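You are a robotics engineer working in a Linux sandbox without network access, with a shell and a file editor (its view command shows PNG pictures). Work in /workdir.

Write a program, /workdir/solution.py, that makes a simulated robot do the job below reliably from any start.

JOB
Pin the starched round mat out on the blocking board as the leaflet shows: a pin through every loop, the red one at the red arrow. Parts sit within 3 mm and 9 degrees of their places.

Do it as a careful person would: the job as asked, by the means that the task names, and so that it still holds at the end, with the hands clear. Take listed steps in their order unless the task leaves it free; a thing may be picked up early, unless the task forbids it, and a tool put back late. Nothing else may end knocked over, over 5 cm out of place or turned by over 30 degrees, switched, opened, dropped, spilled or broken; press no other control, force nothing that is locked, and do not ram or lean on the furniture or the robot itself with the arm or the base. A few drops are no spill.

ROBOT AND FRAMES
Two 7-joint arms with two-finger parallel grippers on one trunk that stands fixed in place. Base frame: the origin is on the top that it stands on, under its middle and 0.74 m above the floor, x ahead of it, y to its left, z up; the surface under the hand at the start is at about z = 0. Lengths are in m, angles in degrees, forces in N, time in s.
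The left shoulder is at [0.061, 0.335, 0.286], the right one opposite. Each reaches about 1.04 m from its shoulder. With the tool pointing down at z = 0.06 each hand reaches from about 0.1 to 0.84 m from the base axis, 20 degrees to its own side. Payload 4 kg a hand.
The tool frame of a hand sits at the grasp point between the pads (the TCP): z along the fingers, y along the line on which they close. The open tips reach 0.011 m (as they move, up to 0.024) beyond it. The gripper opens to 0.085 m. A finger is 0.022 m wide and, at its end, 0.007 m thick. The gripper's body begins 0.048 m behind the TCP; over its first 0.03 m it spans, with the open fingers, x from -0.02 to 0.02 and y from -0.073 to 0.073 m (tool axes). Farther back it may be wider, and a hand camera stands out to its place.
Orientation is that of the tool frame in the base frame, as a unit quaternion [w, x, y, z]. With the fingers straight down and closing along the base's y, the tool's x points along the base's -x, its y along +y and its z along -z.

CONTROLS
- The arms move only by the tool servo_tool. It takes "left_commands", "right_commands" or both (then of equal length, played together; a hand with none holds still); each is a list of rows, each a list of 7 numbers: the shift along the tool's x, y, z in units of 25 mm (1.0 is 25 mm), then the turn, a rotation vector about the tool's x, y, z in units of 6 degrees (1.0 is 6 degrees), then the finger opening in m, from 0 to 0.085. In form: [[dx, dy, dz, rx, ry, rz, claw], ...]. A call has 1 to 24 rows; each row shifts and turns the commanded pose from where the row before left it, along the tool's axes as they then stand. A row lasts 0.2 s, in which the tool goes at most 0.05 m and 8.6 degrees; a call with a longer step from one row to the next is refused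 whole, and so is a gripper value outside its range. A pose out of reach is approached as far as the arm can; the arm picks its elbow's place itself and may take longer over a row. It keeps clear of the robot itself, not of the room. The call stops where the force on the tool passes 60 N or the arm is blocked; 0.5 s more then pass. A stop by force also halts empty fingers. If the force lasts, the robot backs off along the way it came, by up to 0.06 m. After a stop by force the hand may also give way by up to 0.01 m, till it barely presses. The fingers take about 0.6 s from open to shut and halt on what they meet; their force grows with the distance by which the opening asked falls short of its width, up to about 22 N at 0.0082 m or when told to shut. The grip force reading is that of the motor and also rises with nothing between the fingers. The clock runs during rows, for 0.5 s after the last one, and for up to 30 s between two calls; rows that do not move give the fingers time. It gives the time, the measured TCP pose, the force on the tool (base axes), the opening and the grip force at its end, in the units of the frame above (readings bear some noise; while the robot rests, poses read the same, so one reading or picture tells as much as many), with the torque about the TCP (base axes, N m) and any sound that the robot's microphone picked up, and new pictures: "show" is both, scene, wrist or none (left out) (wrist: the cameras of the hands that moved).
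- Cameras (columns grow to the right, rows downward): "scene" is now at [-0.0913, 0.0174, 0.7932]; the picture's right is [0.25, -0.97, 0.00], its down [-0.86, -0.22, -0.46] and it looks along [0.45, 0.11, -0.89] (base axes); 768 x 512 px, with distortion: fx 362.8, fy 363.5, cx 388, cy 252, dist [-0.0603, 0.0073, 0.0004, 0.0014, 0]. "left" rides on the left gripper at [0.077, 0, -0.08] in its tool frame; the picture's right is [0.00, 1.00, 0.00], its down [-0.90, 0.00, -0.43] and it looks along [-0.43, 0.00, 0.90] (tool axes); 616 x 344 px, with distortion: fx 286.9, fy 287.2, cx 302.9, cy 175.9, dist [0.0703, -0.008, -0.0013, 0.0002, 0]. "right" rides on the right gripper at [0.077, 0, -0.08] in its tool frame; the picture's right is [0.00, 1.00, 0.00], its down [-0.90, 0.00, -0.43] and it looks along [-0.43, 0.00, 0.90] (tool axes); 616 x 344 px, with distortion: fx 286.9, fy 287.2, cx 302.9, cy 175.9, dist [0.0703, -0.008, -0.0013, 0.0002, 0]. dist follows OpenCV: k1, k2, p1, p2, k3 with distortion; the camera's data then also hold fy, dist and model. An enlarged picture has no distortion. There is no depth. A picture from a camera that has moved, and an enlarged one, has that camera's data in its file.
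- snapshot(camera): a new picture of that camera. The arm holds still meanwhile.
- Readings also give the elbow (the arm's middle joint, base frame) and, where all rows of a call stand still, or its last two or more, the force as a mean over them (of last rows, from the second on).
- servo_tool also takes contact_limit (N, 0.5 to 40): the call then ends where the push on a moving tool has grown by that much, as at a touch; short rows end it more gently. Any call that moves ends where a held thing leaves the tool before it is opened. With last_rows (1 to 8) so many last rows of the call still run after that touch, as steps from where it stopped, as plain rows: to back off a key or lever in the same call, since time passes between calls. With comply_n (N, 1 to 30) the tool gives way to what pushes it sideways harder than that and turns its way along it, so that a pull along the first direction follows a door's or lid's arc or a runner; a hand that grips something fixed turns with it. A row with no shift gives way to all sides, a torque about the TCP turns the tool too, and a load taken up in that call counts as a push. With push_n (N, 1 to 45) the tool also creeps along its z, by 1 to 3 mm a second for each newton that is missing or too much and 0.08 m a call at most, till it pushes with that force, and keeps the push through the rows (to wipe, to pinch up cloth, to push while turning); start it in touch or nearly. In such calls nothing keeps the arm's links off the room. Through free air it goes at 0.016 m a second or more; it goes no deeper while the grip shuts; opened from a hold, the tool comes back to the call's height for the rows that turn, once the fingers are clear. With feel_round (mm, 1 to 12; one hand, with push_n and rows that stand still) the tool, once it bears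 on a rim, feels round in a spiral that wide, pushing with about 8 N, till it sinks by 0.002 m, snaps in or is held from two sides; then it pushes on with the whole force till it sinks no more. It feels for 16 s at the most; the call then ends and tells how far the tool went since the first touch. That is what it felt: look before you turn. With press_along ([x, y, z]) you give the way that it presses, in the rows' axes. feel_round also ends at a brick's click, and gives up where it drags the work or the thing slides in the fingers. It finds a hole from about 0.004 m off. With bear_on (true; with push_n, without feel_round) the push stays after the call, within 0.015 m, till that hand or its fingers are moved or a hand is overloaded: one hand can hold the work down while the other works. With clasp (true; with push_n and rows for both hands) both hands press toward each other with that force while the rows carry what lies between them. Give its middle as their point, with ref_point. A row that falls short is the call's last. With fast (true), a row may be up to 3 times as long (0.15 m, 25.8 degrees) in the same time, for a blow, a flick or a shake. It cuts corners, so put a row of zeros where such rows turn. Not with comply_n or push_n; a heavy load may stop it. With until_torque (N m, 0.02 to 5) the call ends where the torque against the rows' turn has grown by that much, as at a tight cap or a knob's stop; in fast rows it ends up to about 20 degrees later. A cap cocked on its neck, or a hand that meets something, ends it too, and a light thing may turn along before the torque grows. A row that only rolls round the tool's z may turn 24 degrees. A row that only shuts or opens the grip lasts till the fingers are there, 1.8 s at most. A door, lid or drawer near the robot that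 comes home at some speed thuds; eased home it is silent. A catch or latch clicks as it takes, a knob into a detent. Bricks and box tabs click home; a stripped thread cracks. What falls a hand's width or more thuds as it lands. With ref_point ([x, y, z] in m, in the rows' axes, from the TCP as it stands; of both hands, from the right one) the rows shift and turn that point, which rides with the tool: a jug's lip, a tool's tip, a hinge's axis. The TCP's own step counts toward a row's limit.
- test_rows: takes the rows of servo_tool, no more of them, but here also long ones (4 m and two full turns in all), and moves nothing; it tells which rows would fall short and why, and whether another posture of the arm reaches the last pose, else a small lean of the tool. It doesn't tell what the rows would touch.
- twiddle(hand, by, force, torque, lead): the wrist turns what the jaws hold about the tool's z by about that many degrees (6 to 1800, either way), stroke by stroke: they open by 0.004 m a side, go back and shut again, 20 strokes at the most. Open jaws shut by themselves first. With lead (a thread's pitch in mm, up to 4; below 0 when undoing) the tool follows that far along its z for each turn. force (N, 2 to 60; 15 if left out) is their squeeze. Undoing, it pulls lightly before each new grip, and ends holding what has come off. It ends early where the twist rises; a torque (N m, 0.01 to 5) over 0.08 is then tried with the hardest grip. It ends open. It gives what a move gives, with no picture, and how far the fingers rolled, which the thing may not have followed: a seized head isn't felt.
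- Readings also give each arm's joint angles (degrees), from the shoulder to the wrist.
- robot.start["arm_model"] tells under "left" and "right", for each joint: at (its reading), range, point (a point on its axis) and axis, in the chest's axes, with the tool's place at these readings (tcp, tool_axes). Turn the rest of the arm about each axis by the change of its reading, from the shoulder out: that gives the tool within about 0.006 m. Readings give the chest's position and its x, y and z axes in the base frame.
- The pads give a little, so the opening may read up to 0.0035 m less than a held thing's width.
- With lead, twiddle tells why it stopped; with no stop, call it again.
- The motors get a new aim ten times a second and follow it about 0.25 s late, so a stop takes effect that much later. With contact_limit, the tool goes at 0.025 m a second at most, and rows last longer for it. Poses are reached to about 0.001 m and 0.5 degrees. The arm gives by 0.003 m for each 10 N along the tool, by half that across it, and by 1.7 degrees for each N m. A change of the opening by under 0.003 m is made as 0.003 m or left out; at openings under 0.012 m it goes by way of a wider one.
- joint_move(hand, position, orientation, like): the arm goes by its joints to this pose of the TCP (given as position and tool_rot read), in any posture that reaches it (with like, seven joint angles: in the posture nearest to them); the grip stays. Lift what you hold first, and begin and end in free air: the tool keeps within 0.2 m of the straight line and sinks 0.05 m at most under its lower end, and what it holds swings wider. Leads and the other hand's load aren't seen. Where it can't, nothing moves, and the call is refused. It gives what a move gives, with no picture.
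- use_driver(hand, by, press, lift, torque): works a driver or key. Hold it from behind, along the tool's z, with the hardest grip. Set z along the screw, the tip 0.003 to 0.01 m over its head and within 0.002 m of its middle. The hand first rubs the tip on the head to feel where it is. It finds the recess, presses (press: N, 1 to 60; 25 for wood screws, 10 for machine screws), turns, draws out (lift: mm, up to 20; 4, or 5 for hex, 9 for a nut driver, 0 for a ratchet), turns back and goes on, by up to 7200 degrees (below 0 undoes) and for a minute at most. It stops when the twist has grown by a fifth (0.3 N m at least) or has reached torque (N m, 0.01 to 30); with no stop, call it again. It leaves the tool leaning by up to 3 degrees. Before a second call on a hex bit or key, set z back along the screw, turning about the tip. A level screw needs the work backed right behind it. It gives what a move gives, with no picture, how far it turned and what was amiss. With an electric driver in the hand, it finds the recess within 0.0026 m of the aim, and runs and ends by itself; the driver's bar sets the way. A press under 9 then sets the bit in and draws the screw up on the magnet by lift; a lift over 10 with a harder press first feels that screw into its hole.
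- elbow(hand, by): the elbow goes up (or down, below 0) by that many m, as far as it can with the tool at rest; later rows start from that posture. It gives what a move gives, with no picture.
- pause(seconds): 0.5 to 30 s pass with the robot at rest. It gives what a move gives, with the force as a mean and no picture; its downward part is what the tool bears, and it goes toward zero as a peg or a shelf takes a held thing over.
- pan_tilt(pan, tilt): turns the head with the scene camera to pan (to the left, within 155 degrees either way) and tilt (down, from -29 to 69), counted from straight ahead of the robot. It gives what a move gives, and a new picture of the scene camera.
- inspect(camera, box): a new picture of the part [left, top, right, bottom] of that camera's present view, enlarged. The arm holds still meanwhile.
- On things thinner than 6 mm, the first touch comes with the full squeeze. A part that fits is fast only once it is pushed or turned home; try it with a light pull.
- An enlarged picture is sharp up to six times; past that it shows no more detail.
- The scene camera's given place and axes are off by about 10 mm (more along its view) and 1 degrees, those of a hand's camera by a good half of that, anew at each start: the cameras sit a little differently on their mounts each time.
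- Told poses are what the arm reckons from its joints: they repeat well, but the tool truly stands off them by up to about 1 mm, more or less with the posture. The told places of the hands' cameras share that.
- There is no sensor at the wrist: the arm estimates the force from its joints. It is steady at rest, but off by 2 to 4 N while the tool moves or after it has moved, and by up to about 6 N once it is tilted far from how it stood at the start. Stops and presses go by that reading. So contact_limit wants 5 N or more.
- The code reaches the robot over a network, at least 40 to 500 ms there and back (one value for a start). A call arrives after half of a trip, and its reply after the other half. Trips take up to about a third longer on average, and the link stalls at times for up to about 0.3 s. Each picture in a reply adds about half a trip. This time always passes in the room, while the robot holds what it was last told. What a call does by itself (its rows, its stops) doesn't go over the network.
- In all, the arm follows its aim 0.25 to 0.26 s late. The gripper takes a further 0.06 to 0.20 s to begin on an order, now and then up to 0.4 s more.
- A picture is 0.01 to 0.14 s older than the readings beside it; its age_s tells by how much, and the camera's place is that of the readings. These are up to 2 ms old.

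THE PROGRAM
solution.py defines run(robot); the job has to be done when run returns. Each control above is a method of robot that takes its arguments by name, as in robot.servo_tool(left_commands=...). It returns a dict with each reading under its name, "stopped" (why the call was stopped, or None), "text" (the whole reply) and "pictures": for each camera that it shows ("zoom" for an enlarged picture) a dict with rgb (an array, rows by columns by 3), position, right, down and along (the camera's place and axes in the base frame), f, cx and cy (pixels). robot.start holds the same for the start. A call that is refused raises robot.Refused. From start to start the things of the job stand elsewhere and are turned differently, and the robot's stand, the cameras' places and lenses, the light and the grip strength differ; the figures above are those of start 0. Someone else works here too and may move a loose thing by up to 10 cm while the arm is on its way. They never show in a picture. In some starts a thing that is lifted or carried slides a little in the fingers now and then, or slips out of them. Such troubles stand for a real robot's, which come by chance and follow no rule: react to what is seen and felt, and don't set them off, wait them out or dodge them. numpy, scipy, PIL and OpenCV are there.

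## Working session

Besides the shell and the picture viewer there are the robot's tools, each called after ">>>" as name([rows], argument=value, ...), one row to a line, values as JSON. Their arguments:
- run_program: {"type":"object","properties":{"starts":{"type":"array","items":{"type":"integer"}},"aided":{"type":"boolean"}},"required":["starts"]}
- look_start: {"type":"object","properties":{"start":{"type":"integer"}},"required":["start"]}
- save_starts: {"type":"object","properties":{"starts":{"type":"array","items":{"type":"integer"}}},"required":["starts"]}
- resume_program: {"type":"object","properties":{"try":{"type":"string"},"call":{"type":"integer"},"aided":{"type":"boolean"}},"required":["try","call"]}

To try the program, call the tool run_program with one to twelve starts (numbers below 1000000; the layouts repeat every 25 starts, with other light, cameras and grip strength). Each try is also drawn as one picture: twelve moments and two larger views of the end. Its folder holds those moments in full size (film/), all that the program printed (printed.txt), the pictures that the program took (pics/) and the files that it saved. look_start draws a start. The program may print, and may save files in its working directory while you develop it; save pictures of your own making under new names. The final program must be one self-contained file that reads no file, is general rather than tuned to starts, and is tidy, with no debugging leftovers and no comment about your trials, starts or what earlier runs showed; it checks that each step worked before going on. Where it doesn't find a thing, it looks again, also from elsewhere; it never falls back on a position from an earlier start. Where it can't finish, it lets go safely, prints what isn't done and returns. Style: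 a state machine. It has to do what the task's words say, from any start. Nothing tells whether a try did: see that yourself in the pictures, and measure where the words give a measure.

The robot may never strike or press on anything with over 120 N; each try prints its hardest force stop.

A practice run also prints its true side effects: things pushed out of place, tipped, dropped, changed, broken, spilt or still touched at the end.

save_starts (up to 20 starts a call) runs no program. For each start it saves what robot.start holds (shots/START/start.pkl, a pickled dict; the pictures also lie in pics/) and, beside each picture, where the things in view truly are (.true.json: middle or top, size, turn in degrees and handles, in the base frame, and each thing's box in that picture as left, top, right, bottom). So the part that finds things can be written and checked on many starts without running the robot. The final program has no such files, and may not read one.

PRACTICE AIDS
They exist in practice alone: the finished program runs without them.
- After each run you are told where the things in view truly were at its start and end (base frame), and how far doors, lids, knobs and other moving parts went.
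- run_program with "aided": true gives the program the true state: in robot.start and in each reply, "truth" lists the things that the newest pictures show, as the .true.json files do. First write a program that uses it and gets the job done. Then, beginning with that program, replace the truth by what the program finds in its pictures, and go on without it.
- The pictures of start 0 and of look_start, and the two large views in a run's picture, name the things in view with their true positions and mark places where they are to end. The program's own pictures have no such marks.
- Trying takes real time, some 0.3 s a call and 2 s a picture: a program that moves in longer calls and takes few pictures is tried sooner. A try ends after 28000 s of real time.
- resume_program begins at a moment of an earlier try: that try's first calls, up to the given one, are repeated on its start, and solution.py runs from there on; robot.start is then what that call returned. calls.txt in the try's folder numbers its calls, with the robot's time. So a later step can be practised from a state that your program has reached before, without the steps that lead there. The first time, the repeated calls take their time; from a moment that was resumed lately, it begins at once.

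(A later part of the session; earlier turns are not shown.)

View /workdir/runs/022_start224/film.png

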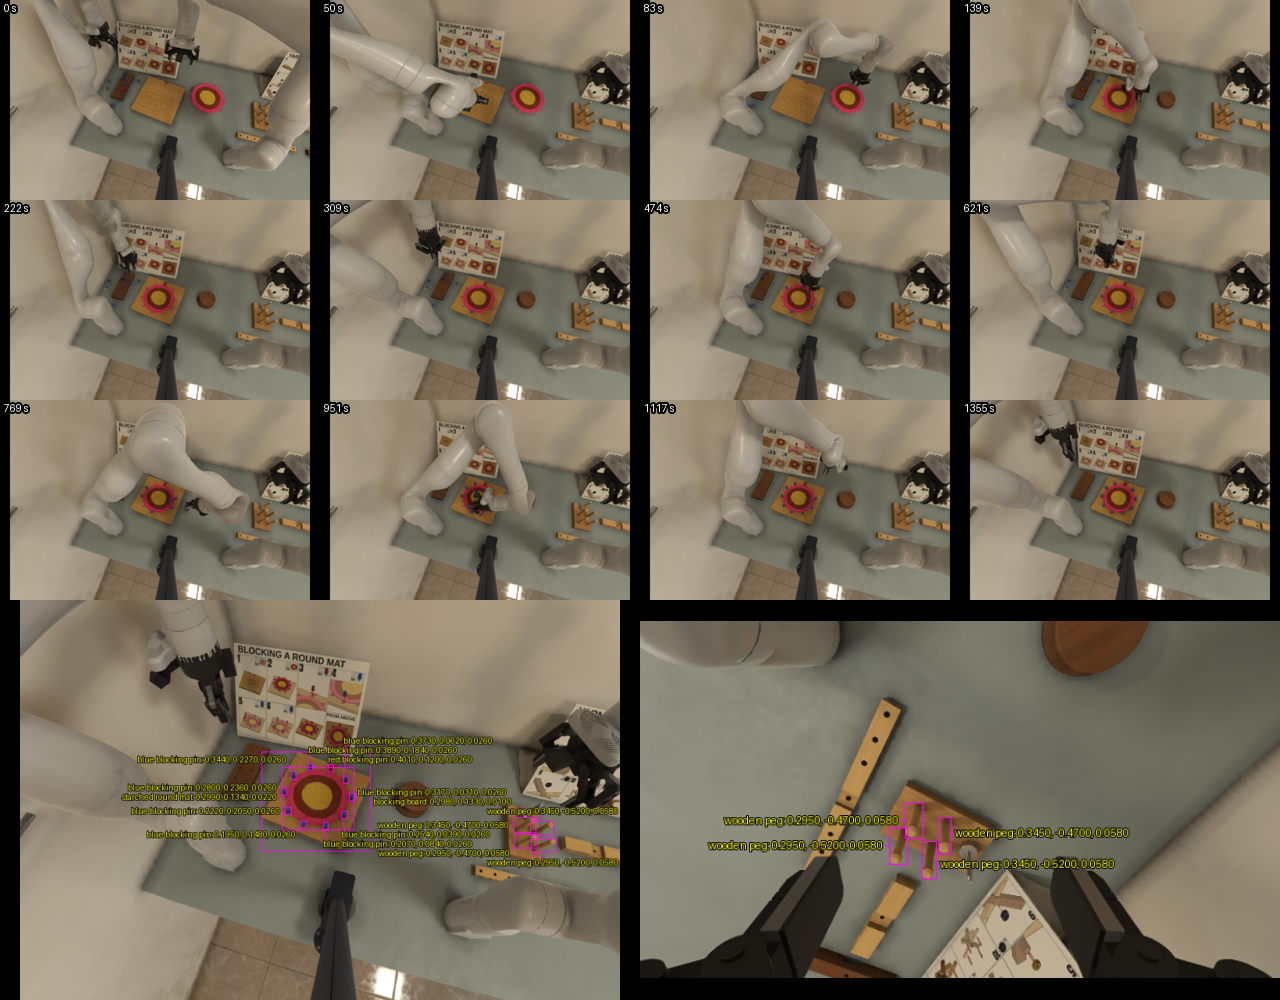

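>>> run_program(starts=[201,203,204,206,211,212,215,216,217,218,219,220])

```text
start 201: the program ran to its end; ended at 867 s after 516 calls; force stops 0; side effects: none; picture: runs/023_start201/film.png
truly, at the start (base frame, m): blocking board middle [0.321, 0.173, 0.01], turned 96.0 degrees; starched round mat middle [0.391, -0.075, 0.048], turned -76.0 degrees; red blocking pin middle [0.355, 0.352, 0.007], turned -72.0 degrees; blue blocking pin middle [0.375, 0.446, 0.024], turned 90.0 degrees; blue blocking pin middle [0.375, 0.404, 0.024], turned 90.0 degrees; blue blocking pin middle [0.415, 0.446, 0.024], turned 90.0 degrees; blue blocking pin middle [0.457, 0.359, 0.007], turned 59.0 degrees; blue blocking pin middle [0.536, 0.478, 0.007], turned 99.0 degrees; blue blocking pin middle [0.516, 0.387, 0.007], turned 66.0 degrees; blue blocking pin middle [0.306, 0.496, 0.007], turned 85.0 degrees; blue blocking pin middle [0.251, 0.351, 0.007], turned 88.0 degrees; blue blocking pin middle [0.428, 0.499, 0.007], turned 67.0 degrees; leaflet middle [0.639, 0.2, 0.133], turned -90.0 degrees; pin block middle [0.375, 0.425, 0.01], turned -90.0 degrees
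truly, at the end (base frame, m): blocking board middle [0.321, 0.173, 0.01], turned 96.0 degrees; starched round mat middle [0.321, 0.173, 0.022], turned -84.0 degrees; red blocking pin middle [0.218, 0.163, 0.026], turned -166.0 degrees; blue blocking pin middle [0.362, 0.078, 0.026], turned 40.0 degrees; blue blocking pin middle [0.343, 0.274, 0.026], turned 84.0 degrees; blue blocking pin middle [0.231, 0.226, 0.026], turned 106.0 degrees; blue blocking pin middle [0.299, 0.072, 0.026], turned -86.0 degrees; blue blocking pin middle [0.411, 0.121, 0.026], turned -176.0 degrees; blue blocking pin middle [0.279, 0.268, 0.026], turned -45.0 degrees; blue blocking pin middle [0.243, 0.104, 0.026], turned 73.0 degrees; blue blocking pin middle [0.425, 0.183, 0.026], turned -21.0 degrees; blue blocking pin middle [0.398, 0.242, 0.026], turned -116.0 degrees; wooden peg middle [0.345, -0.42, 0.058], turned 90.0 degrees; wooden peg middle [0.395, -0.42, 0.058], turned 90.0 degrees; wooden peg middle [0.345, -0.47, 0.058], turned 90.0 degrees; wooden peg middle [0.395, -0.47, 0.058], turned 90.0 degrees
grip_pin: the pin has moved
Done: the mat is pinned out.

start 203: the program ran to its end; ended at 990 s after 530 calls; force stops 0; side effects: none; picture: runs/023_start203/film.png
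truly, at the start (base frame, m): blocking board middle [0.348, 0.148, 0.01], turned -92.0 degrees; starched round mat middle [0.25, -0.128, 0.048], turned -52.0 degrees; red blocking pin middle [0.335, 0.354, 0.024], turned 90.0 degrees; blue blocking pin middle [0.386, 0.457, 0.007], turned -135.0 degrees; blue blocking pin middle [0.412, 0.323, 0.007], turned -73.0 degrees; blue blocking pin middle [0.44, 0.466, 0.007], turned 150.0 degrees; blue blocking pin middle [0.415, 0.356, 0.024], turned 90.0 degrees; blue blocking pin middle [0.54, 0.415, 0.007], turned -52.0 degrees; blue blocking pin middle [0.494, 0.345, 0.007], turned 170.0 degrees; blue blocking pin middle [0.181, 0.396, 0.007], turned 35.0 degrees; blue blocking pin middle [0.345, 0.313, 0.007], turned -70.0 degrees; blue blocking pin middle [0.329, 0.475, 0.007], turned 35.0 degrees; pin block middle [0.375, 0.375, 0.01], turned -90.0 degrees; leaflet middle [0.63, 0.165, 0.133], turned -90.0 degrees
truly, at the end (base frame, m): blocking board middle [0.348, 0.148, 0.01], turned -92.0 degrees; starched round mat middle [0.348, 0.148, 0.022], turned -56.0 degrees; red blocking pin middle [0.452, 0.144, 0.026], turned 65.0 degrees; blue blocking pin middle [0.377, 0.047, 0.026], turned 25.0 degrees; blue blocking pin middle [0.383, 0.246, 0.026], turned -145.0 degrees; blue blocking pin middle [0.43, 0.083, 0.026], turned -37.0 degrees; blue blocking pin middle [0.312, 0.05, 0.026], turned 40.0 degrees; blue blocking pin middle [0.434, 0.206, 0.026], turned -156.0 degrees; blue blocking pin middle [0.261, 0.089, 0.026], turned -27.0 degrees; blue blocking pin middle [0.319, 0.248, 0.026], turned -159.0 degrees; blue blocking pin middle [0.243, 0.151, 0.026], turned 165.0 degrees; blue blocking pin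 middle [0.265, 0.211, 0.026], turned -130.0 degrees; wooden peg middle [0.345, -0.47, 0.058], turned 90.0 degrees; wooden peg middle [0.395, -0.47, 0.058], turned 90.0 degrees; wooden peg middle [0.345, -0.52, 0.058], turned 90.0 degrees; pin block middle [0.374, 0.373, 0.01], turned -90.0 degrees
grip_pin: the pin has moved
Done: the mat is pinned out.

start 204: the program ran to its end; ended at 796 s after 455 calls; force stops 0; side effects: none; picture: runs/023_start204/film.png
truly, at the start (base frame, m): blocking board middle [0.381, 0.142, 0.01], turned -86.0 degrees; starched round mat middle [0.245, -0.131, 0.048], turned -63.0 degrees; red blocking pin middle [0.331, 0.347, 0.024], turned 92.0 degrees; blue blocking pin middle [0.334, 0.492, 0.007], turned 7.0 degrees; blue blocking pin middle [0.371, 0.348, 0.024], turned 92.0 degrees; blue blocking pin middle [0.416, 0.454, 0.007], turned -23.0 degrees; blue blocking pin middle [0.41, 0.351, 0.024], turned 92.0 degrees; blue blocking pin middle [0.481, 0.484, 0.007], turned 2.0 degrees; blue blocking pin middle [0.48, 0.307, 0.007], turned -71.0 degrees; blue blocking pin middle [0.264, 0.362, 0.022], turned -157.0 degrees; blue blocking pin middle [0.191, 0.179, 0.007], turned -118.0 degrees; blue blocking pin middle [0.329, 0.388, 0.024], turned 92.0 degrees; pin block middle [0.37, 0.369, 0.01], turned -88.0 degrees; leaflet middle [0.649, 0.165, 0.133], turned -90.0 degrees
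truly, at the end (base frame, m): blocking board middle [0.381, 0.142, 0.01], turned -86.0 degrees; starched round mat middle [0.381, 0.142, 0.022], turned -50.0 degrees; red blocking pin middle [0.485, 0.149, 0.026], turned 66.0 degrees; blue blocking pin middle [0.301, 0.075, 0.026], turned -50.0 degrees; blue blocking pin middle [0.356, 0.041, 0.026], turned 46.0 degrees; blue blocking pin middle [0.461, 0.209, 0.026], turned 140.0 degrees; blue blocking pin middle [0.342, 0.238, 0.026], turned 93.0 degrees; blue blocking pin middle [0.293, 0.197, 0.026], turned -121.0 degrees; blue blocking pin middle [0.278, 0.135, 0.026], turned -155.0 degrees; blue blocking pin middle [0.469, 0.087, 0.026], turned 65.0 degrees; blue blocking pin middle [0.406, 0.243, 0.026], turned -175.0 degrees; blue blocking pin middle [0.419, 0.045, 0.026], turned 43.0 degrees; wooden peg middle [0.345, -0.47, 0.058], turned 90.0 degrees; wooden peg middle [0.395, -0.47, 0.058], turned 90.0 degrees; wooden peg middle [0.345, -0.52, 0.058], turned 90.0 degrees; pin block middle [0.369, 0.369, 0.01], turned -88.0 degrees
Done: the mat is pinned out.

start 206: the program ran to its end; ended at 1013 s after 513 calls; force stops 0; side effects: none; picture: runs/023_start206/film.png
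truly, at the start (base frame, m): blocking board middle [0.381, 0.131, 0.01], turned -88.0 degrees; starched round mat middle [0.325, -0.144, 0.048], turned -68.0 degrees; red blocking pin middle [0.342, 0.309, 0.007], turned -6.0 degrees; blue blocking pin middle [0.366, 0.459, 0.007], turned -175.0 degrees; blue blocking pin middle [0.414, 0.279, 0.007], turned 70.0 degrees; blue blocking pin middle [0.415, 0.396, 0.024], turned 90.0 degrees; blue blocking pin middle [0.415, 0.356, 0.024], turned 90.0 degrees; blue blocking pin middle [0.539, 0.406, 0.007], turned 7.0 degrees; blue blocking pin middle [0.508, 0.343, 0.007], turned -172.0 degrees; blue blocking pin middle [0.167, 0.382, 0.007], turned 120.0 degrees; blue blocking pin middle [0.302, 0.318, 0.007], turned 82.0 degrees; blue blocking pin middle [0.335, 0.396, 0.024], turned 90.0 degrees; leaflet middle [0.646, 0.115, 0.133], turned -91.0 degrees; pin block middle [0.375, 0.375, 0.01], turned -90.0 degrees
truly, at the end (base frame, m): blocking board middle [0.381, 0.131, 0.01], turned -88.0 degrees; starched round mat middle [0.381, 0.131, 0.022], turned -88.0 degrees; red blocking pin middle [0.485, 0.135, 0.026], turned 150.0 degrees; blue blocking pin middle [0.466, 0.073, 0.026], turned -35.0 degrees; blue blocking pin middle [0.276, 0.128, 0.026], turned -146.0 degrees; blue blocking pin middle [0.416, 0.033, 0.026], turned 40.0 degrees; blue blocking pin middle [0.352, 0.031, 0.026], turned 45.0 degrees; blue blocking pin middle [0.298, 0.067, 0.026], turned -65.0 degrees; blue blocking pin middle [0.345, 0.229, 0.026], turned -74.0 degrees; blue blocking pin middle [0.295, 0.19, 0.026], turned -135.0 degrees; blue blocking pin middle [0.409, 0.231, 0.026], turned 70.0 degrees; blue blocking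 pin middle [0.463, 0.195, 0.026], turned 60.0 degrees; wooden peg middle [0.345, -0.47, 0.058], turned 90.0 degrees; wooden peg middle [0.395, -0.47, 0.058], turned 90.0 degrees; wooden peg middle [0.345, -0.52, 0.058], turned 90.0 degrees; pin block middle [0.375, 0.375, 0.01], turned -90.0 degrees
Done: the mat is pinned out.

start 211: the program ran to its end; ended at 908 s after 507 calls; force stops 0; side effects: none; picture: runs/023_start211/film.png
truly, at the start (base frame, m): blocking board middle [0.337, 0.301, 0.01], turned -101.0 degrees; starched round mat middle [0.351, 0.054, 0.048], turned -85.0 degrees; red blocking pin middle [0.344, 0.494, 0.007], turned -2.0 degrees; blue blocking pin middle [0.268, 0.671, 0.007], turned -85.0 degrees; blue blocking pin middle [0.389, 0.526, 0.024], turned 80.0 degrees; blue blocking pin middle [0.395, 0.691, 0.007], turned 94.0 degrees; blue blocking pin middle [0.428, 0.52, 0.024], turned 80.0 degrees; blue blocking pin middle [0.333, 0.692, 0.007], turned -178.0 degrees; blue blocking pin middle [0.468, 0.512, 0.024], turned 80.0 degrees; blue blocking pin middle [0.161, 0.619, 0.007], turned -48.0 degrees; blue blocking pin middle [0.108, 0.473, 0.007], turned 92.0 degrees; blue blocking pin middle [0.236, 0.514, 0.007], turned 102.0 degrees; pin block middle [0.392, 0.546, 0.01], turned -100.0 degrees; wooden peg middle [0.395, -0.27, 0.058], turned 90.0 degrees; wooden peg middle [0.345, -0.27, 0.058], turned 90.0 degrees; steel spindle middle [0.45, -0.295, 0.059], turned 90.0 degrees
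truly, at the end (base frame, m): blocking board middle [0.337, 0.301, 0.01], turned -101.0 degrees; starched round mat middle [0.337, 0.301, 0.022], turned -101.0 degrees; red blocking pin middle [0.439, 0.281, 0.026], turned -165.0 degrees; blue blocking pin middle [0.266, 0.377, 0.026], turned -53.0 degrees; blue blocking pin middle [0.235, 0.321, 0.026], turned 108.0 degrees; blue blocking pin middle [0.431, 0.345, 0.026], turned 175.0 degrees; blue blocking pin middle [0.286, 0.211, 0.026], turned 66.0 degrees; blue blocking pin middle [0.242, 0.258, 0.026], turned -55.0 degrees; blue blocking pin middle [0.324, 0.404, 0.026], turned 137.0 degrees; blue blocking pin middle [0.349, 0.199, 0.026], turned -15.0 degrees; blue blocking pin middle [0.407, 0.225, 0.026], turned -30.0 degrees; blue blocking pin middle [0.387, 0.392, 0.026], turned -140.0 degrees; wooden peg middle [0.345, -0.32, 0.058], turned 90.0 degrees; wooden peg middle [0.345, -0.27, 0.058], turned 90.0 degrees; wooden peg middle [0.395, -0.32, 0.058], turned 90.0 degrees; wooden peg middle [0.395, -0.27, 0.058], turned 90.0 degrees
grip_pin: the pin has moved
inspect_pin: the pin is no longer there
Done: the mat is pinned out.

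start 212: the program ran to its end; ended at 993 s after 519 calls; force stops 0; side effects: none; picture: runs/023_start212/film.png
truly, at the start (base frame, m): blocking board middle [0.376, 0.09, 0.01], turned -7.0 degrees; starched round mat middle [0.351, -0.149, 0.048], turned -59.0 degrees; red blocking pin middle [0.335, 0.354, 0.024], turned 90.0 degrees; blue blocking pin middle [0.469, 0.438, 0.007], turned -102.0 degrees; blue blocking pin middle [0.36, 0.298, 0.007], turned 144.0 degrees; blue blocking pin middle [0.421, 0.49, 0.007], turned -114.0 degrees; blue blocking pin middle [0.415, 0.356, 0.024], turned 90.0 degrees; blue blocking pin middle [0.528, 0.441, 0.007], turned -37.0 degrees; blue blocking pin middle [0.511, 0.321, 0.007], turned -20.0 degrees; blue blocking pin middle [0.225, 0.38, 0.007], turned 11.0 degrees; blue blocking pin middle [0.227, 0.31, 0.007], turned 66.0 degrees; pin block middle [0.375, 0.375, 0.01], turned -90.0 degrees; leaflet middle [0.643, 0.15, 0.133], turned -92.0 degrees
truly, at the end (base frame, m): blocking board middle [0.376, 0.09, 0.01], turned -7.0 degrees; starched round mat middle [0.377, 0.09, 0.022], turned -79.0 degrees; red blocking pin middle [0.39, 0.193, 0.026], turned 65.0 degrees; blue blocking pin middle [0.326, 0.181, 0.026], turned 155.0 degrees; blue blocking pin middle [0.363, -0.013, 0.026], turned -35.0 degrees; blue blocking pin middle [0.447, 0.167, 0.026], turned 165.0 degrees; blue blocking pin middle [0.47, 0.046, 0.026], turned -10.0 degrees; blue blocking pin middle [0.426, -0.001, 0.026], turned 111.0 degrees; blue blocking pin middle [0.274, 0.071, 0.026], turned 145.0 degrees; blue blocking pin middle [0.478, 0.11, 0.026], turned 89.0 degrees; blue blocking pin middle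 [0.283, 0.135, 0.026], turned -100.0 degrees; blue blocking pin middle [0.306, 0.015, 0.026], turned -65.0 degrees; wooden peg middle [0.345, -0.47, 0.058], turned 90.0 degrees; wooden peg middle [0.395, -0.47, 0.058], turned 90.0 degrees; wooden peg middle [0.345, -0.52, 0.058], turned 90.0 degrees; pin block middle [0.375, 0.375, 0.01], turned -90.0 degrees
grip_pin: the pin has moved
Done: the mat is pinned out.

start 215: the program ran to its end; ended at 891 s after 518 calls; force stops 0; side effects: none; picture: runs/023_start215/film.png
truly, at the start (base frame, m): blocking board middle [0.354, 0.119, 0.01], turned -94.0 degrees; starched round mat middle [0.333, -0.126, 0.048], turned -68.0 degrees; red blocking pin middle [0.245, 0.308, 0.007], turned 10.0 degrees; blue blocking pin middle [0.375, 0.396, 0.024], turned 90.0 degrees; blue blocking pin middle [0.375, 0.354, 0.024], turned 90.0 degrees; blue blocking pin middle [0.486, 0.472, 0.007], turned 91.0 degrees; blue blocking pin middle [0.415, 0.356, 0.024], turned 90.0 degrees; blue blocking pin middle [0.542, 0.421, 0.007], turned -160.0 degrees; blue blocking pin middle [0.391, 0.312, 0.007], turned 95.0 degrees; blue blocking pin middle [0.307, 0.473, 0.007], turned -167.0 degrees; blue blocking pin middle [0.322, 0.294, 0.007], turned 151.0 degrees; blue blocking pin middle [0.395, 0.492, 0.007], turned -24.0 degrees; pin block middle [0.375, 0.375, 0.01], turned -90.0 degrees; leaflet middle [0.631, 0.129, 0.133], turned -87.0 degrees
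truly, at the end (base frame, m): blocking board middle [0.354, 0.119, 0.01], turned -94.0 degrees; starched round mat middle [0.354, 0.118, 0.022], turned -58.0 degrees; red blocking pin middle [0.458, 0.112, 0.026], turned 132.0 degrees; blue blocking pin middle [0.379, 0.017, 0.026], turned 39.0 degrees; blue blocking pin middle [0.315, 0.022, 0.026], turned 36.0 degrees; blue blocking pin middle [0.434, 0.052, 0.026], turned -36.0 degrees; blue blocking pin middle [0.328, 0.219, 0.026], turned 90.0 degrees; blue blocking pin middle [0.441, 0.174, 0.026], turned -164.0 degrees; blue blocking pin middle [0.392, 0.215, 0.026], turned -155.0 degrees; blue blocking pin middle [0.266, 0.063, 0.026], turned -75.0 degrees; blue blocking pin middle [0.249, 0.125, 0.026], turned -135.0 degrees; blue blocking pin middle [0.273, 0.185, 0.026], turned -115.0 degrees; wooden peg middle [0.345, -0.47, 0.058], turned 90.0 degrees; wooden peg middle [0.395, -0.47, 0.058], turned 90.0 degrees; wooden peg middle [0.345, -0.52, 0.058], turned 90.0 degrees; pin block middle [0.374, 0.375, 0.01], turned -90.0 degrees
inspect_pin: there is no place to look from
Done: the mat is pinned out.

start 216: the program ran to its end; ended at 1180 s after 681 calls; force stops 0; side effects: none; picture: runs/023_start216/film.png
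truly, at the start (base frame, m): blocking board middle [0.374, 0.225, 0.01], turned -91.0 degrees; starched round mat middle [0.377, -0.037, 0.048], turned -98.0 degrees; red blocking pin middle [0.335, 0.454, 0.024], turned 90.0 degrees; blue blocking pin middle [0.375, 0.496, 0.024], turned 90.0 degrees; blue blocking pin middle [0.339, 0.396, 0.007], turned -129.0 degrees; blue blocking pin middle [0.389, 0.545, 0.007], turned 127.0 degrees; blue blocking pin middle [0.415, 0.456, 0.024], turned 90.0 degrees; blue blocking pin middle [0.512, 0.486, 0.007], turned 70.0 degrees; blue blocking pin middle [0.422, 0.391, 0.007], turned 73.0 degrees; blue blocking pin middle [0.256, 0.599, 0.007], turned 170.0 degrees; blue blocking pin middle [0.142, 0.372, 0.007], turned 9.0 degrees; blue blocking pin middle [0.24, 0.476, 0.007], turned 176.0 degrees; drying stand middle [0.377, -0.037, 0.023], turned 71.0 degrees; leaflet middle [0.626, 0.266, 0.133], turned -92.0 degrees; pin block middle [0.375, 0.475, 0.01], turned -90.0 degrees
truly, at the end (base frame, m): blocking board middle [0.374, 0.225, 0.01], turned -91.0 degrees; starched round mat middle [0.374, 0.226, 0.022], turned -91.0 degrees; red blocking pin middle [0.478, 0.223, 0.026], turned 30.0 degrees; blue blocking pin middle [0.344, 0.325, 0.026], turned 95.0 degrees; blue blocking pin middle [0.408, 0.324, 0.026], turned -15.0 degrees; blue blocking pin middle [0.291, 0.288, 0.026], turned -155.0 degrees; blue blocking pin middle [0.34, 0.127, 0.026], turned 7.0 degrees; blue blocking pin middle [0.288, 0.166, 0.026], turned 15.0 degrees; blue blocking pin middle [0.27, 0.227, 0.026], turned -93.0 degrees; blue blocking pin middle [0.457, 0.162, 0.026], turned -35.0 degrees; blue blocking pin middle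 [0.404, 0.125, 0.026], turned 25.0 degrees; blue blocking pin middle [0.459, 0.285, 0.026], turned 175.0 degrees; wooden peg middle [0.345, -0.37, 0.058], turned 90.0 degrees; wooden peg middle [0.345, -0.42, 0.058], turned 90.0 degrees; wooden peg middle [0.395, -0.37, 0.058], turned 90.0 degrees; wooden peg middle [0.395, -0.42, 0.058], turned 90.0 degrees
lay_pin: stopped in row 4 (left hand): the held thing left the tool; the commanded pose is now the measured one
set_pin: stopped in row 7 (left hand): the held thing left the tool; the commanded pose is now the measured one
set_pin: stopped in row 7 (left hand): the held thing left the tool; the commanded pose is now the measured one
lay_pin: stopped in row 12 (left hand): the held thing left the tool; the commanded pose is now the measured one
Done: the mat is pinned out.

start 217: the program ran to its end; ended at 906 s after 535 calls; force stops 0; side effects: none; picture: runs/023_start217/film.png
truly, at the start (base frame, m): blocking board middle [0.377, 0.097, 0.01], turned 6.0 degrees; starched round mat middle [0.293, -0.158, 0.048], turned -85.0 degrees; red blocking pin middle [0.199, 0.256, 0.007], turned 155.0 degrees; blue blocking pin middle [0.375, 0.396, 0.024], turned 90.0 degrees; blue blocking pin middle [0.374, 0.282, 0.007], turned 71.0 degrees; blue blocking pin middle [0.425, 0.426, 0.007], turned 101.0 degrees; blue blocking pin middle [0.435, 0.29, 0.007], turned 73.0 degrees; blue blocking pin middle [0.552, 0.361, 0.007], turned -26.0 degrees; blue blocking pin middle [0.499, 0.304, 0.007], turned 132.0 degrees; blue blocking pin middle [0.278, 0.476, 0.007], turned 48.0 degrees; blue blocking pin middle [0.276, 0.275, 0.007], turned 91.0 degrees; blue blocking pin middle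 [0.228, 0.313, 0.007], turned -59.0 degrees; pin block middle [0.375, 0.375, 0.01], turned -90.0 degrees; leaflet middle [0.641, 0.111, 0.133], turned -91.0 degrees
truly, at the end (base frame, m): blocking board middle [0.377, 0.097, 0.01], turned 6.0 degrees; starched round mat middle [0.377, 0.097, 0.022], turned -102.0 degrees; red blocking pin middle [0.366, 0.201, 0.026], turned -25.0 degrees; blue blocking pin middle [0.308, 0.175, 0.026], turned 70.0 degrees; blue blocking pin middle [0.387, -0.007, 0.026], turned -40.0 degrees; blue blocking pin middle [0.325, 0.007, 0.026], turned -56.0 degrees; blue blocking pin middle [0.479, 0.075, 0.026], turned 134.0 degrees; blue blocking pin middle [0.447, 0.02, 0.026], turned 124.0 degrees; blue blocking pin middle [0.281, 0.055, 0.026], turned -76.0 degrees; blue blocking pin middle [0.429, 0.187, 0.026], turned 150.0 degrees; blue blocking pin middle [0.275, 0.119, 0.026], turned -90.0 degrees; blue blocking pin middle [0.472, 0.14, 0.026], turned 175.0 degrees; wooden peg middle [0.345, -0.47, 0.058], turned 90.0 degrees; wooden peg middle [0.395, -0.47, 0.058], turned 90.0 degrees; wooden peg middle [0.345, -0.52, 0.058], turned 90.0 degrees; pin block middle [0.375, 0.375, 0.01], turned -90.0 degrees
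Done: the mat is pinned out.

start 218: the program ran to its end; ended at 887 s after 462 calls; force stops 0; side effects: none; picture: runs/023_start218/film.png
truly, at the start (base frame, m): blocking board middle [0.359, 0.119, 0.01], turned -99.0 degrees; starched round mat middle [0.346, -0.176, 0.048], turned -64.0 degrees; red blocking pin middle [0.335, 0.354, 0.024], turned 90.0 degrees; blue blocking pin middle [0.403, 0.453, 0.007], turned 158.0 degrees; blue blocking pin middle [0.358, 0.304, 0.007], turned -24.0 degrees; blue blocking pin middle [0.494, 0.446, 0.007], turned 83.0 degrees; blue blocking pin middle [0.416, 0.307, 0.007], turned 137.0 degrees; blue blocking pin middle [0.455, 0.396, 0.024], turned 90.0 degrees; blue blocking pin middle [0.455, 0.354, 0.024], turned 90.0 degrees; blue blocking pin middle [0.322, 0.497, 0.007], turned 10.0 degrees; blue blocking pin middle [0.171, 0.307, 0.007], turned 115.0 degrees; blue blocking pin middle [0.335, 0.396, 0.024], turned 90.0 degrees; pin block middle [0.375, 0.375, 0.01], turned -90.0 degrees; leaflet middle [0.641, 0.173, 0.133], turned -88.0 degrees
truly, at the end (base frame, m): blocking board middle [0.359, 0.119, 0.01], turned -99.0 degrees; starched round mat middle [0.359, 0.12, 0.022], turned -63.0 degrees; red blocking pin middle [0.461, 0.101, 0.026], turned 55.0 degrees; blue blocking pin middle [0.266, 0.073, 0.026], turned 175.0 degrees; blue blocking pin middle [0.256, 0.137, 0.026], turned -150.0 degrees; blue blocking pin middle [0.286, 0.194, 0.026], turned -146.0 degrees; blue blocking pin middle [0.311, 0.027, 0.026], turned 34.0 degrees; blue blocking pin middle [0.452, 0.166, 0.026], turned 65.0 degrees; blue blocking pin middle [0.407, 0.211, 0.026], turned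 104.0 degrees; blue blocking pin middle [0.432, 0.045, 0.026], turned 118.0 degrees; blue blocking pin middle [0.343, 0.222, 0.026], turned -91.0 degrees; blue blocking pin middle [0.374, 0.016, 0.026], turned 31.0 degrees; wooden peg middle [0.345, -0.47, 0.058], turned 90.0 degrees; wooden peg middle [0.395, -0.47, 0.058], turned 90.0 degrees; wooden peg middle [0.345, -0.52, 0.058], turned 90.0 degrees; pin block middle [0.374, 0.375, 0.01], turned -90.0 degrees
grip_pin: the pin has moved
Done: the mat is pinned out.

start 219: the program ran to its end; ended at 844 s after 461 calls; force stops 0; side effects: none; picture: runs/023_start219/film.png
truly, at the start (base frame, m): blocking board middle [0.372, 0.146, 0.01], turned -90.0 degrees; starched round mat middle [0.291, -0.165, 0.048], turned -90.0 degrees; red blocking pin middle [0.335, 0.354, 0.024], turned 90.0 degrees; blue blocking pin middle [0.465, 0.471, 0.007], turned -176.0 degrees; blue blocking pin middle [0.375, 0.354, 0.024], turned 90.0 degrees; blue blocking pin middle [0.389, 0.459, 0.007], turned -122.0 degrees; blue blocking pin middle [0.415, 0.356, 0.024], turned 90.0 degrees; blue blocking pin middle [0.455, 0.396, 0.024], turned 90.0 degrees; blue blocking pin middle [0.435, 0.31, 0.007], turned 38.0 degrees; blue blocking pin middle [0.198, 0.432, 0.007], turned 140.0 degrees; blue blocking pin middle [0.115, 0.268, 0.007], turned 85.0 degrees; blue blocking pin middle [0.335, 0.396, 0.024], turned 90.0 degrees; pin block middle [0.375, 0.375, 0.01], turned -90.0 degrees; leaflet middle [0.636, 0.141, 0.133], turned -92.0 degrees
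truly, at the end (base frame, m): blocking board middle [0.372, 0.146, 0.01], turned -90.0 degrees; starched round mat middle [0.373, 0.146, 0.022], turned -91.0 degrees; red blocking pin middle [0.476, 0.145, 0.026], turned 56.0 degrees; blue blocking pin middle [0.456, 0.084, 0.026], turned 144.0 degrees; blue blocking pin middle [0.405, 0.244, 0.026], turned 75.0 degrees; blue blocking pin middle [0.287, 0.085, 0.026], turned -45.0 degrees; blue blocking pin middle [0.339, 0.047, 0.026], turned 40.0 degrees; blue blocking pin middle [0.403, 0.046, 0.026], turned 51.0 degrees; blue blocking pin middle [0.268, 0.146, 0.026], turned -96.0 degrees; blue blocking pin middle [0.288, 0.207, 0.026], turned -171.0 degrees; blue blocking pin middle [0.456, 0.206, 0.026], turned -171.0 degrees; blue blocking pin middle [0.341, 0.245, 0.026], turned 60.0 degrees; wooden peg middle [0.345, -0.47, 0.058], turned 90.0 degrees; wooden peg middle [0.395, -0.47, 0.058], turned 90.0 degrees; wooden peg middle [0.345, -0.52, 0.058], turned 90.0 degrees; pin block middle [0.371, 0.371, 0.01], turned -91.0 degrees
Done: the mat is pinned out.

start 220: the program ran to its end; ended at 908 s after 542 calls; force stops 0; side effects: none; picture: runs/023_start220/film.png
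truly, at the start (base frame, m): blocking board middle [0.328, 0.361, 0.01], turned -88.0 degrees; starched round mat middle [0.327, 0.121, 0.048], turned -95.0 degrees; red blocking pin middle [0.285, 0.604, 0.024], turned 90.0 degrees; blue blocking pin middle [0.272, 0.71, 0.007], turned -125.0 degrees; blue blocking pin middle [0.234, 0.528, 0.007], turned -79.0 degrees; blue blocking pin middle [0.44, 0.71, 0.007], turned 11.0 degrees; blue blocking pin middle [0.365, 0.606, 0.024], turned 90.0 degrees; blue blocking pin middle [0.472, 0.652, 0.007], turned 144.0 degrees; blue blocking pin middle [0.447, 0.55, 0.007], turned 68.0 degrees; blue blocking pin middle [0.075, 0.612, 0.007], turned -164.0 degrees; blue blocking pin middle [0.245, 0.604, 0.024], turned 90.0 degrees; blue blocking pin middle [0.285, 0.646, 0.024], turned 90.0 degrees; leaflet middle [0.589, 0.4, 0.133], turned -90.0 degrees; pin block middle [0.325, 0.625, 0.01], turned -90.0 degrees; wooden peg middle [0.345, -0.22, 0.058], turned 90.0 degrees; wooden peg middle [0.295, -0.22, 0.058], turned 90.0 degrees
truly, at the end (base frame, m): blocking board middle [0.328, 0.361, 0.01], turned -88.0 degrees; starched round mat middle [0.328, 0.362, 0.022], turned -88.0 degrees; red blocking pin middle [0.432, 0.365, 0.026], turned 40.0 degrees; blue blocking pin middle [0.241, 0.42, 0.026], turned -75.0 degrees; blue blocking pin middle [0.223, 0.358, 0.026], turned -75.0 degrees; blue blocking pin middle [0.246, 0.297, 0.026], turned -60.0 degrees; blue blocking pin middle [0.299, 0.261, 0.026], turned 95.0 degrees; blue blocking pin middle [0.409, 0.426, 0.026], turned -145.0 degrees; blue blocking pin middle [0.356, 0.461, 0.026], turned 125.0 degrees; blue blocking pin middle [0.414, 0.304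, 0.026], turned 175.0 degrees; blue blocking pin middle [0.292, 0.459, 0.026], turned 85.0 degrees; blue blocking pin middle [0.363, 0.263, 0.026], turned 76.0 degrees; wooden peg middle [0.295, -0.27, 0.058], turned 90.0 degrees; wooden peg middle [0.345, -0.27, 0.058], turned 90.0 degrees; wooden peg middle [0.295, -0.22, 0.058], turned 90.0 degrees; wooden peg middle [0.345, -0.22, 0.058], turned 90.0 degrees
set_pin: stopped in row 8 (left hand): the held thing left the tool; the commanded pose is now the measured one
Done: the mat is pinned out.
```

```bash
cd /workdir && cat endcheck.py && python3 endcheck.py <<'EOF'
201; 321 173 96; 321 173 -84; 218 163; 362 78; 343 274; 231 226; 299 72; 411 121; 279 268; 243 104; 425 183; 398 242
203; 348 148 -92; 348 148 -56; 452 144; 377 47; 383 246; 430 83; 312 50; 434 206; 261 89; 319 248; 243 151; 265 211
204; 381 142 -86; 381 142 -50; 485 149; 301 75; 356 41; 461 209; 342 238; 293 197; 278 135; 469 87; 406 243; 419 45
206; 381 131 -88; 381 131 -88; 485 135; 466 73; 276 128; 416 33; 352 31; 298 67; 345 229; 295 190; 409 231; 463 195
211; 337 301 -101; 337 301 -101; 439 281; 266 377; 235 321; 431 345; 286 211; 242 258; 324 404; 349 199; 407 225; 387 392
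212; 376 90 -7; 377 90 -79; 390 193; 326 181; 363 -13; 447 167; 470 46; 426 -1; 274 71; 478 110; 283 135; 306 15
215; 354 119 -94; 354 118 -58; 458 112; 379 17; 315 22; 434 52; 328 219; 441 174; 392 215; 266 63; 249 125; 273 185
216; 374 225 -91; 374 226 -91; 478 223; 344 325; 408 324; 291 288; 340 127; 288 166; 270 227; 457 162; 404 125; 459 285
217; 377 97 6; 377 97 -102; 366 201; 308 175; 387 -7; 325 7; 479 75; 447 20; 281 55; 429 187; 275 119; 472 140
218; 359 119 -99; 359 120 -63; 461 101; 266 73; 256 137; 286 194; 311 27; 452 166; 407 211; 432 45; 343 222; 374 16
219; 372 146 -90; 373 146 -91; 476 145; 456 84; 405 244; 287 85; 339 47; 403 46; 268 146; 288 207; 456 206; 341 245
220; 328 361 -88; 328 362 -88; 432 365; 241 420; 223 358; 246 297; 299 261; 409 426; 356 461; 414 304; 292 459; 363 263
EOF
echo; md5sum solution.py
for d in runs/022_* runs/023_*; do echo "$d: left-tool $(grep -c 'left the tool' $d/printed.txt)"; grep -v 'left the tool' $d/printed.txt | grep -v '^Done' | sed 's/^/      /'; done
grep -nE "open\(|np\.load|pickle|imread|imwrite|truth" solution.py | head
```

```text
"""Measures an end state from the pasted 'truly, at the end' numbers: board x y yaw; mat x y yaw; red; blues."""
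import numpy as np,sys
for line in sys.stdin:
    if not line.strip(): continue
    name,b,m,*p=[np.array(x.split(),float) for x in line.split(';')]; p=np.array(p)
    a=np.radians(b[2]+90+36*np.arange(10)); H=b[:2]+104*np.c_[np.cos(a),np.sin(a)]
    d=np.linalg.norm(p[:,None]-H,axis=2); k=d.argmin(1)
    print(int(name[0]),'mat %.1f mm %.0f deg'%(np.linalg.norm((m-b)[:2]),(m[2]-b[2]+18)%36-18),'red hole',k[0],'holes',len(set(k)),'worst pin %.1f mm'%d.min(1).max())
201 mat 0.0 mm 0 deg red hole 0 holes 10 worst pin 1.3 mm
203 mat 0.0 mm 0 deg red hole 0 holes 10 worst pin 1.5 mm
204 mat 0.0 mm 0 deg red hole 0 holes 10 worst pin 1.1 mm
206 mat 0.0 mm 0 deg red hole 0 holes 10 worst pin 1.2 mm
211 mat 0.0 mm 0 deg red hole 0 holes 10 worst pin 1.4 mm
212 mat 1.0 mm 0 deg red hole 0 holes 10 worst pin 1.6 mm
215 mat 1.0 mm 0 deg red hole 0 holes 10 worst pin 1.8 mm
216 mat 1.0 mm 0 deg red hole 0 holes 10 worst pin 1.0 mm
217 mat 0.0 mm 0 deg red hole 0 holes 10 worst pin 1.0 mm
218 mat 1.0 mm 0 deg red hole 0 holes 10 worst pin 1.9 mm
219 mat 1.0 mm -1 deg red hole 0 holes 10 worst pin 1.6 mm
220 mat 1.0 mm 0 deg red hole 0 holes 10 worst pin 1.4 mm

48ccd1a503594bfe88d7d908b807aa27  solution.py
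runs/022_start200: left-tool 1
runs/022_start202: left-tool 0
runs/022_start205: left-tool 0
runs/022_start207: left-tool 1
runs/022_start208: left-tool 0
      grip_pin: the fingers met something on their way
runs/022_start209: left-tool 0
runs/022_start210: left-tool 2
      reject_pin: the pin does not sit in its hole
      grip_pin: there is no room to grip the pin
runs/022_start213: left-tool 0
      inspect_pin: the pin is no longer there
runs/022_start214: left-tool 0
runs/022_start221: left-tool 0
runs/022_start222: left-tool 0
      grip_pin: the pin has moved
      inspect_pin: the pin is no longer there
runs/022_start224: left-tool 6
      grip_pin: the pin has moved
      grip_pin: the pin has moved
      grip_pin: the pin has moved
      inspect_pin: how the pin lies does not show
      set_pin: the pin sits badly in the fingers or does not go in
runs/023_start201: left-tool 0
      grip_pin: the pin has moved
runs/023_start203: left-tool 0
      grip_pin: the pin has moved
runs/023_start204: left-tool 0
runs/023_start206: left-tool 0
runs/023_start211: left-tool 0
      grip_pin: the pin has moved
      inspect_pin: the pin is no longer there
runs/023_start212: left-tool 0
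      grip_pin: the pin has moved
runs/023_start215: left-tool 0
      inspect_pin: there is no place to look from
runs/023_start216: left-tool 4
runs/023_start217: left-tool 0
runs/023_start218: left-tool 0
      grip_pin: the pin has moved
runs/023_start219: left-tool 0
runs/023_start220: left-tool 1
```

View /workdir/runs/023_start216/film.png

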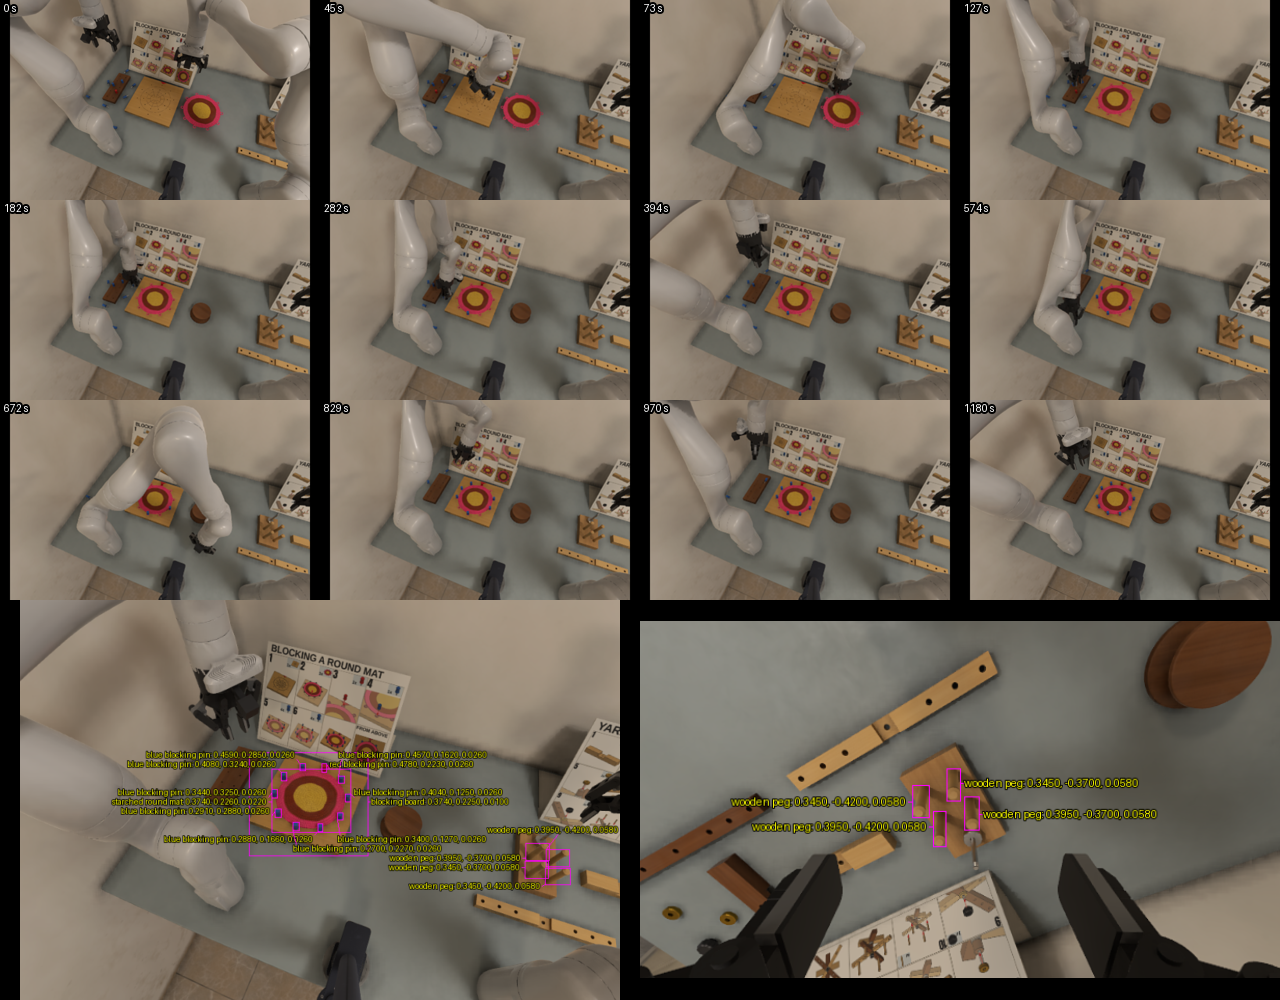

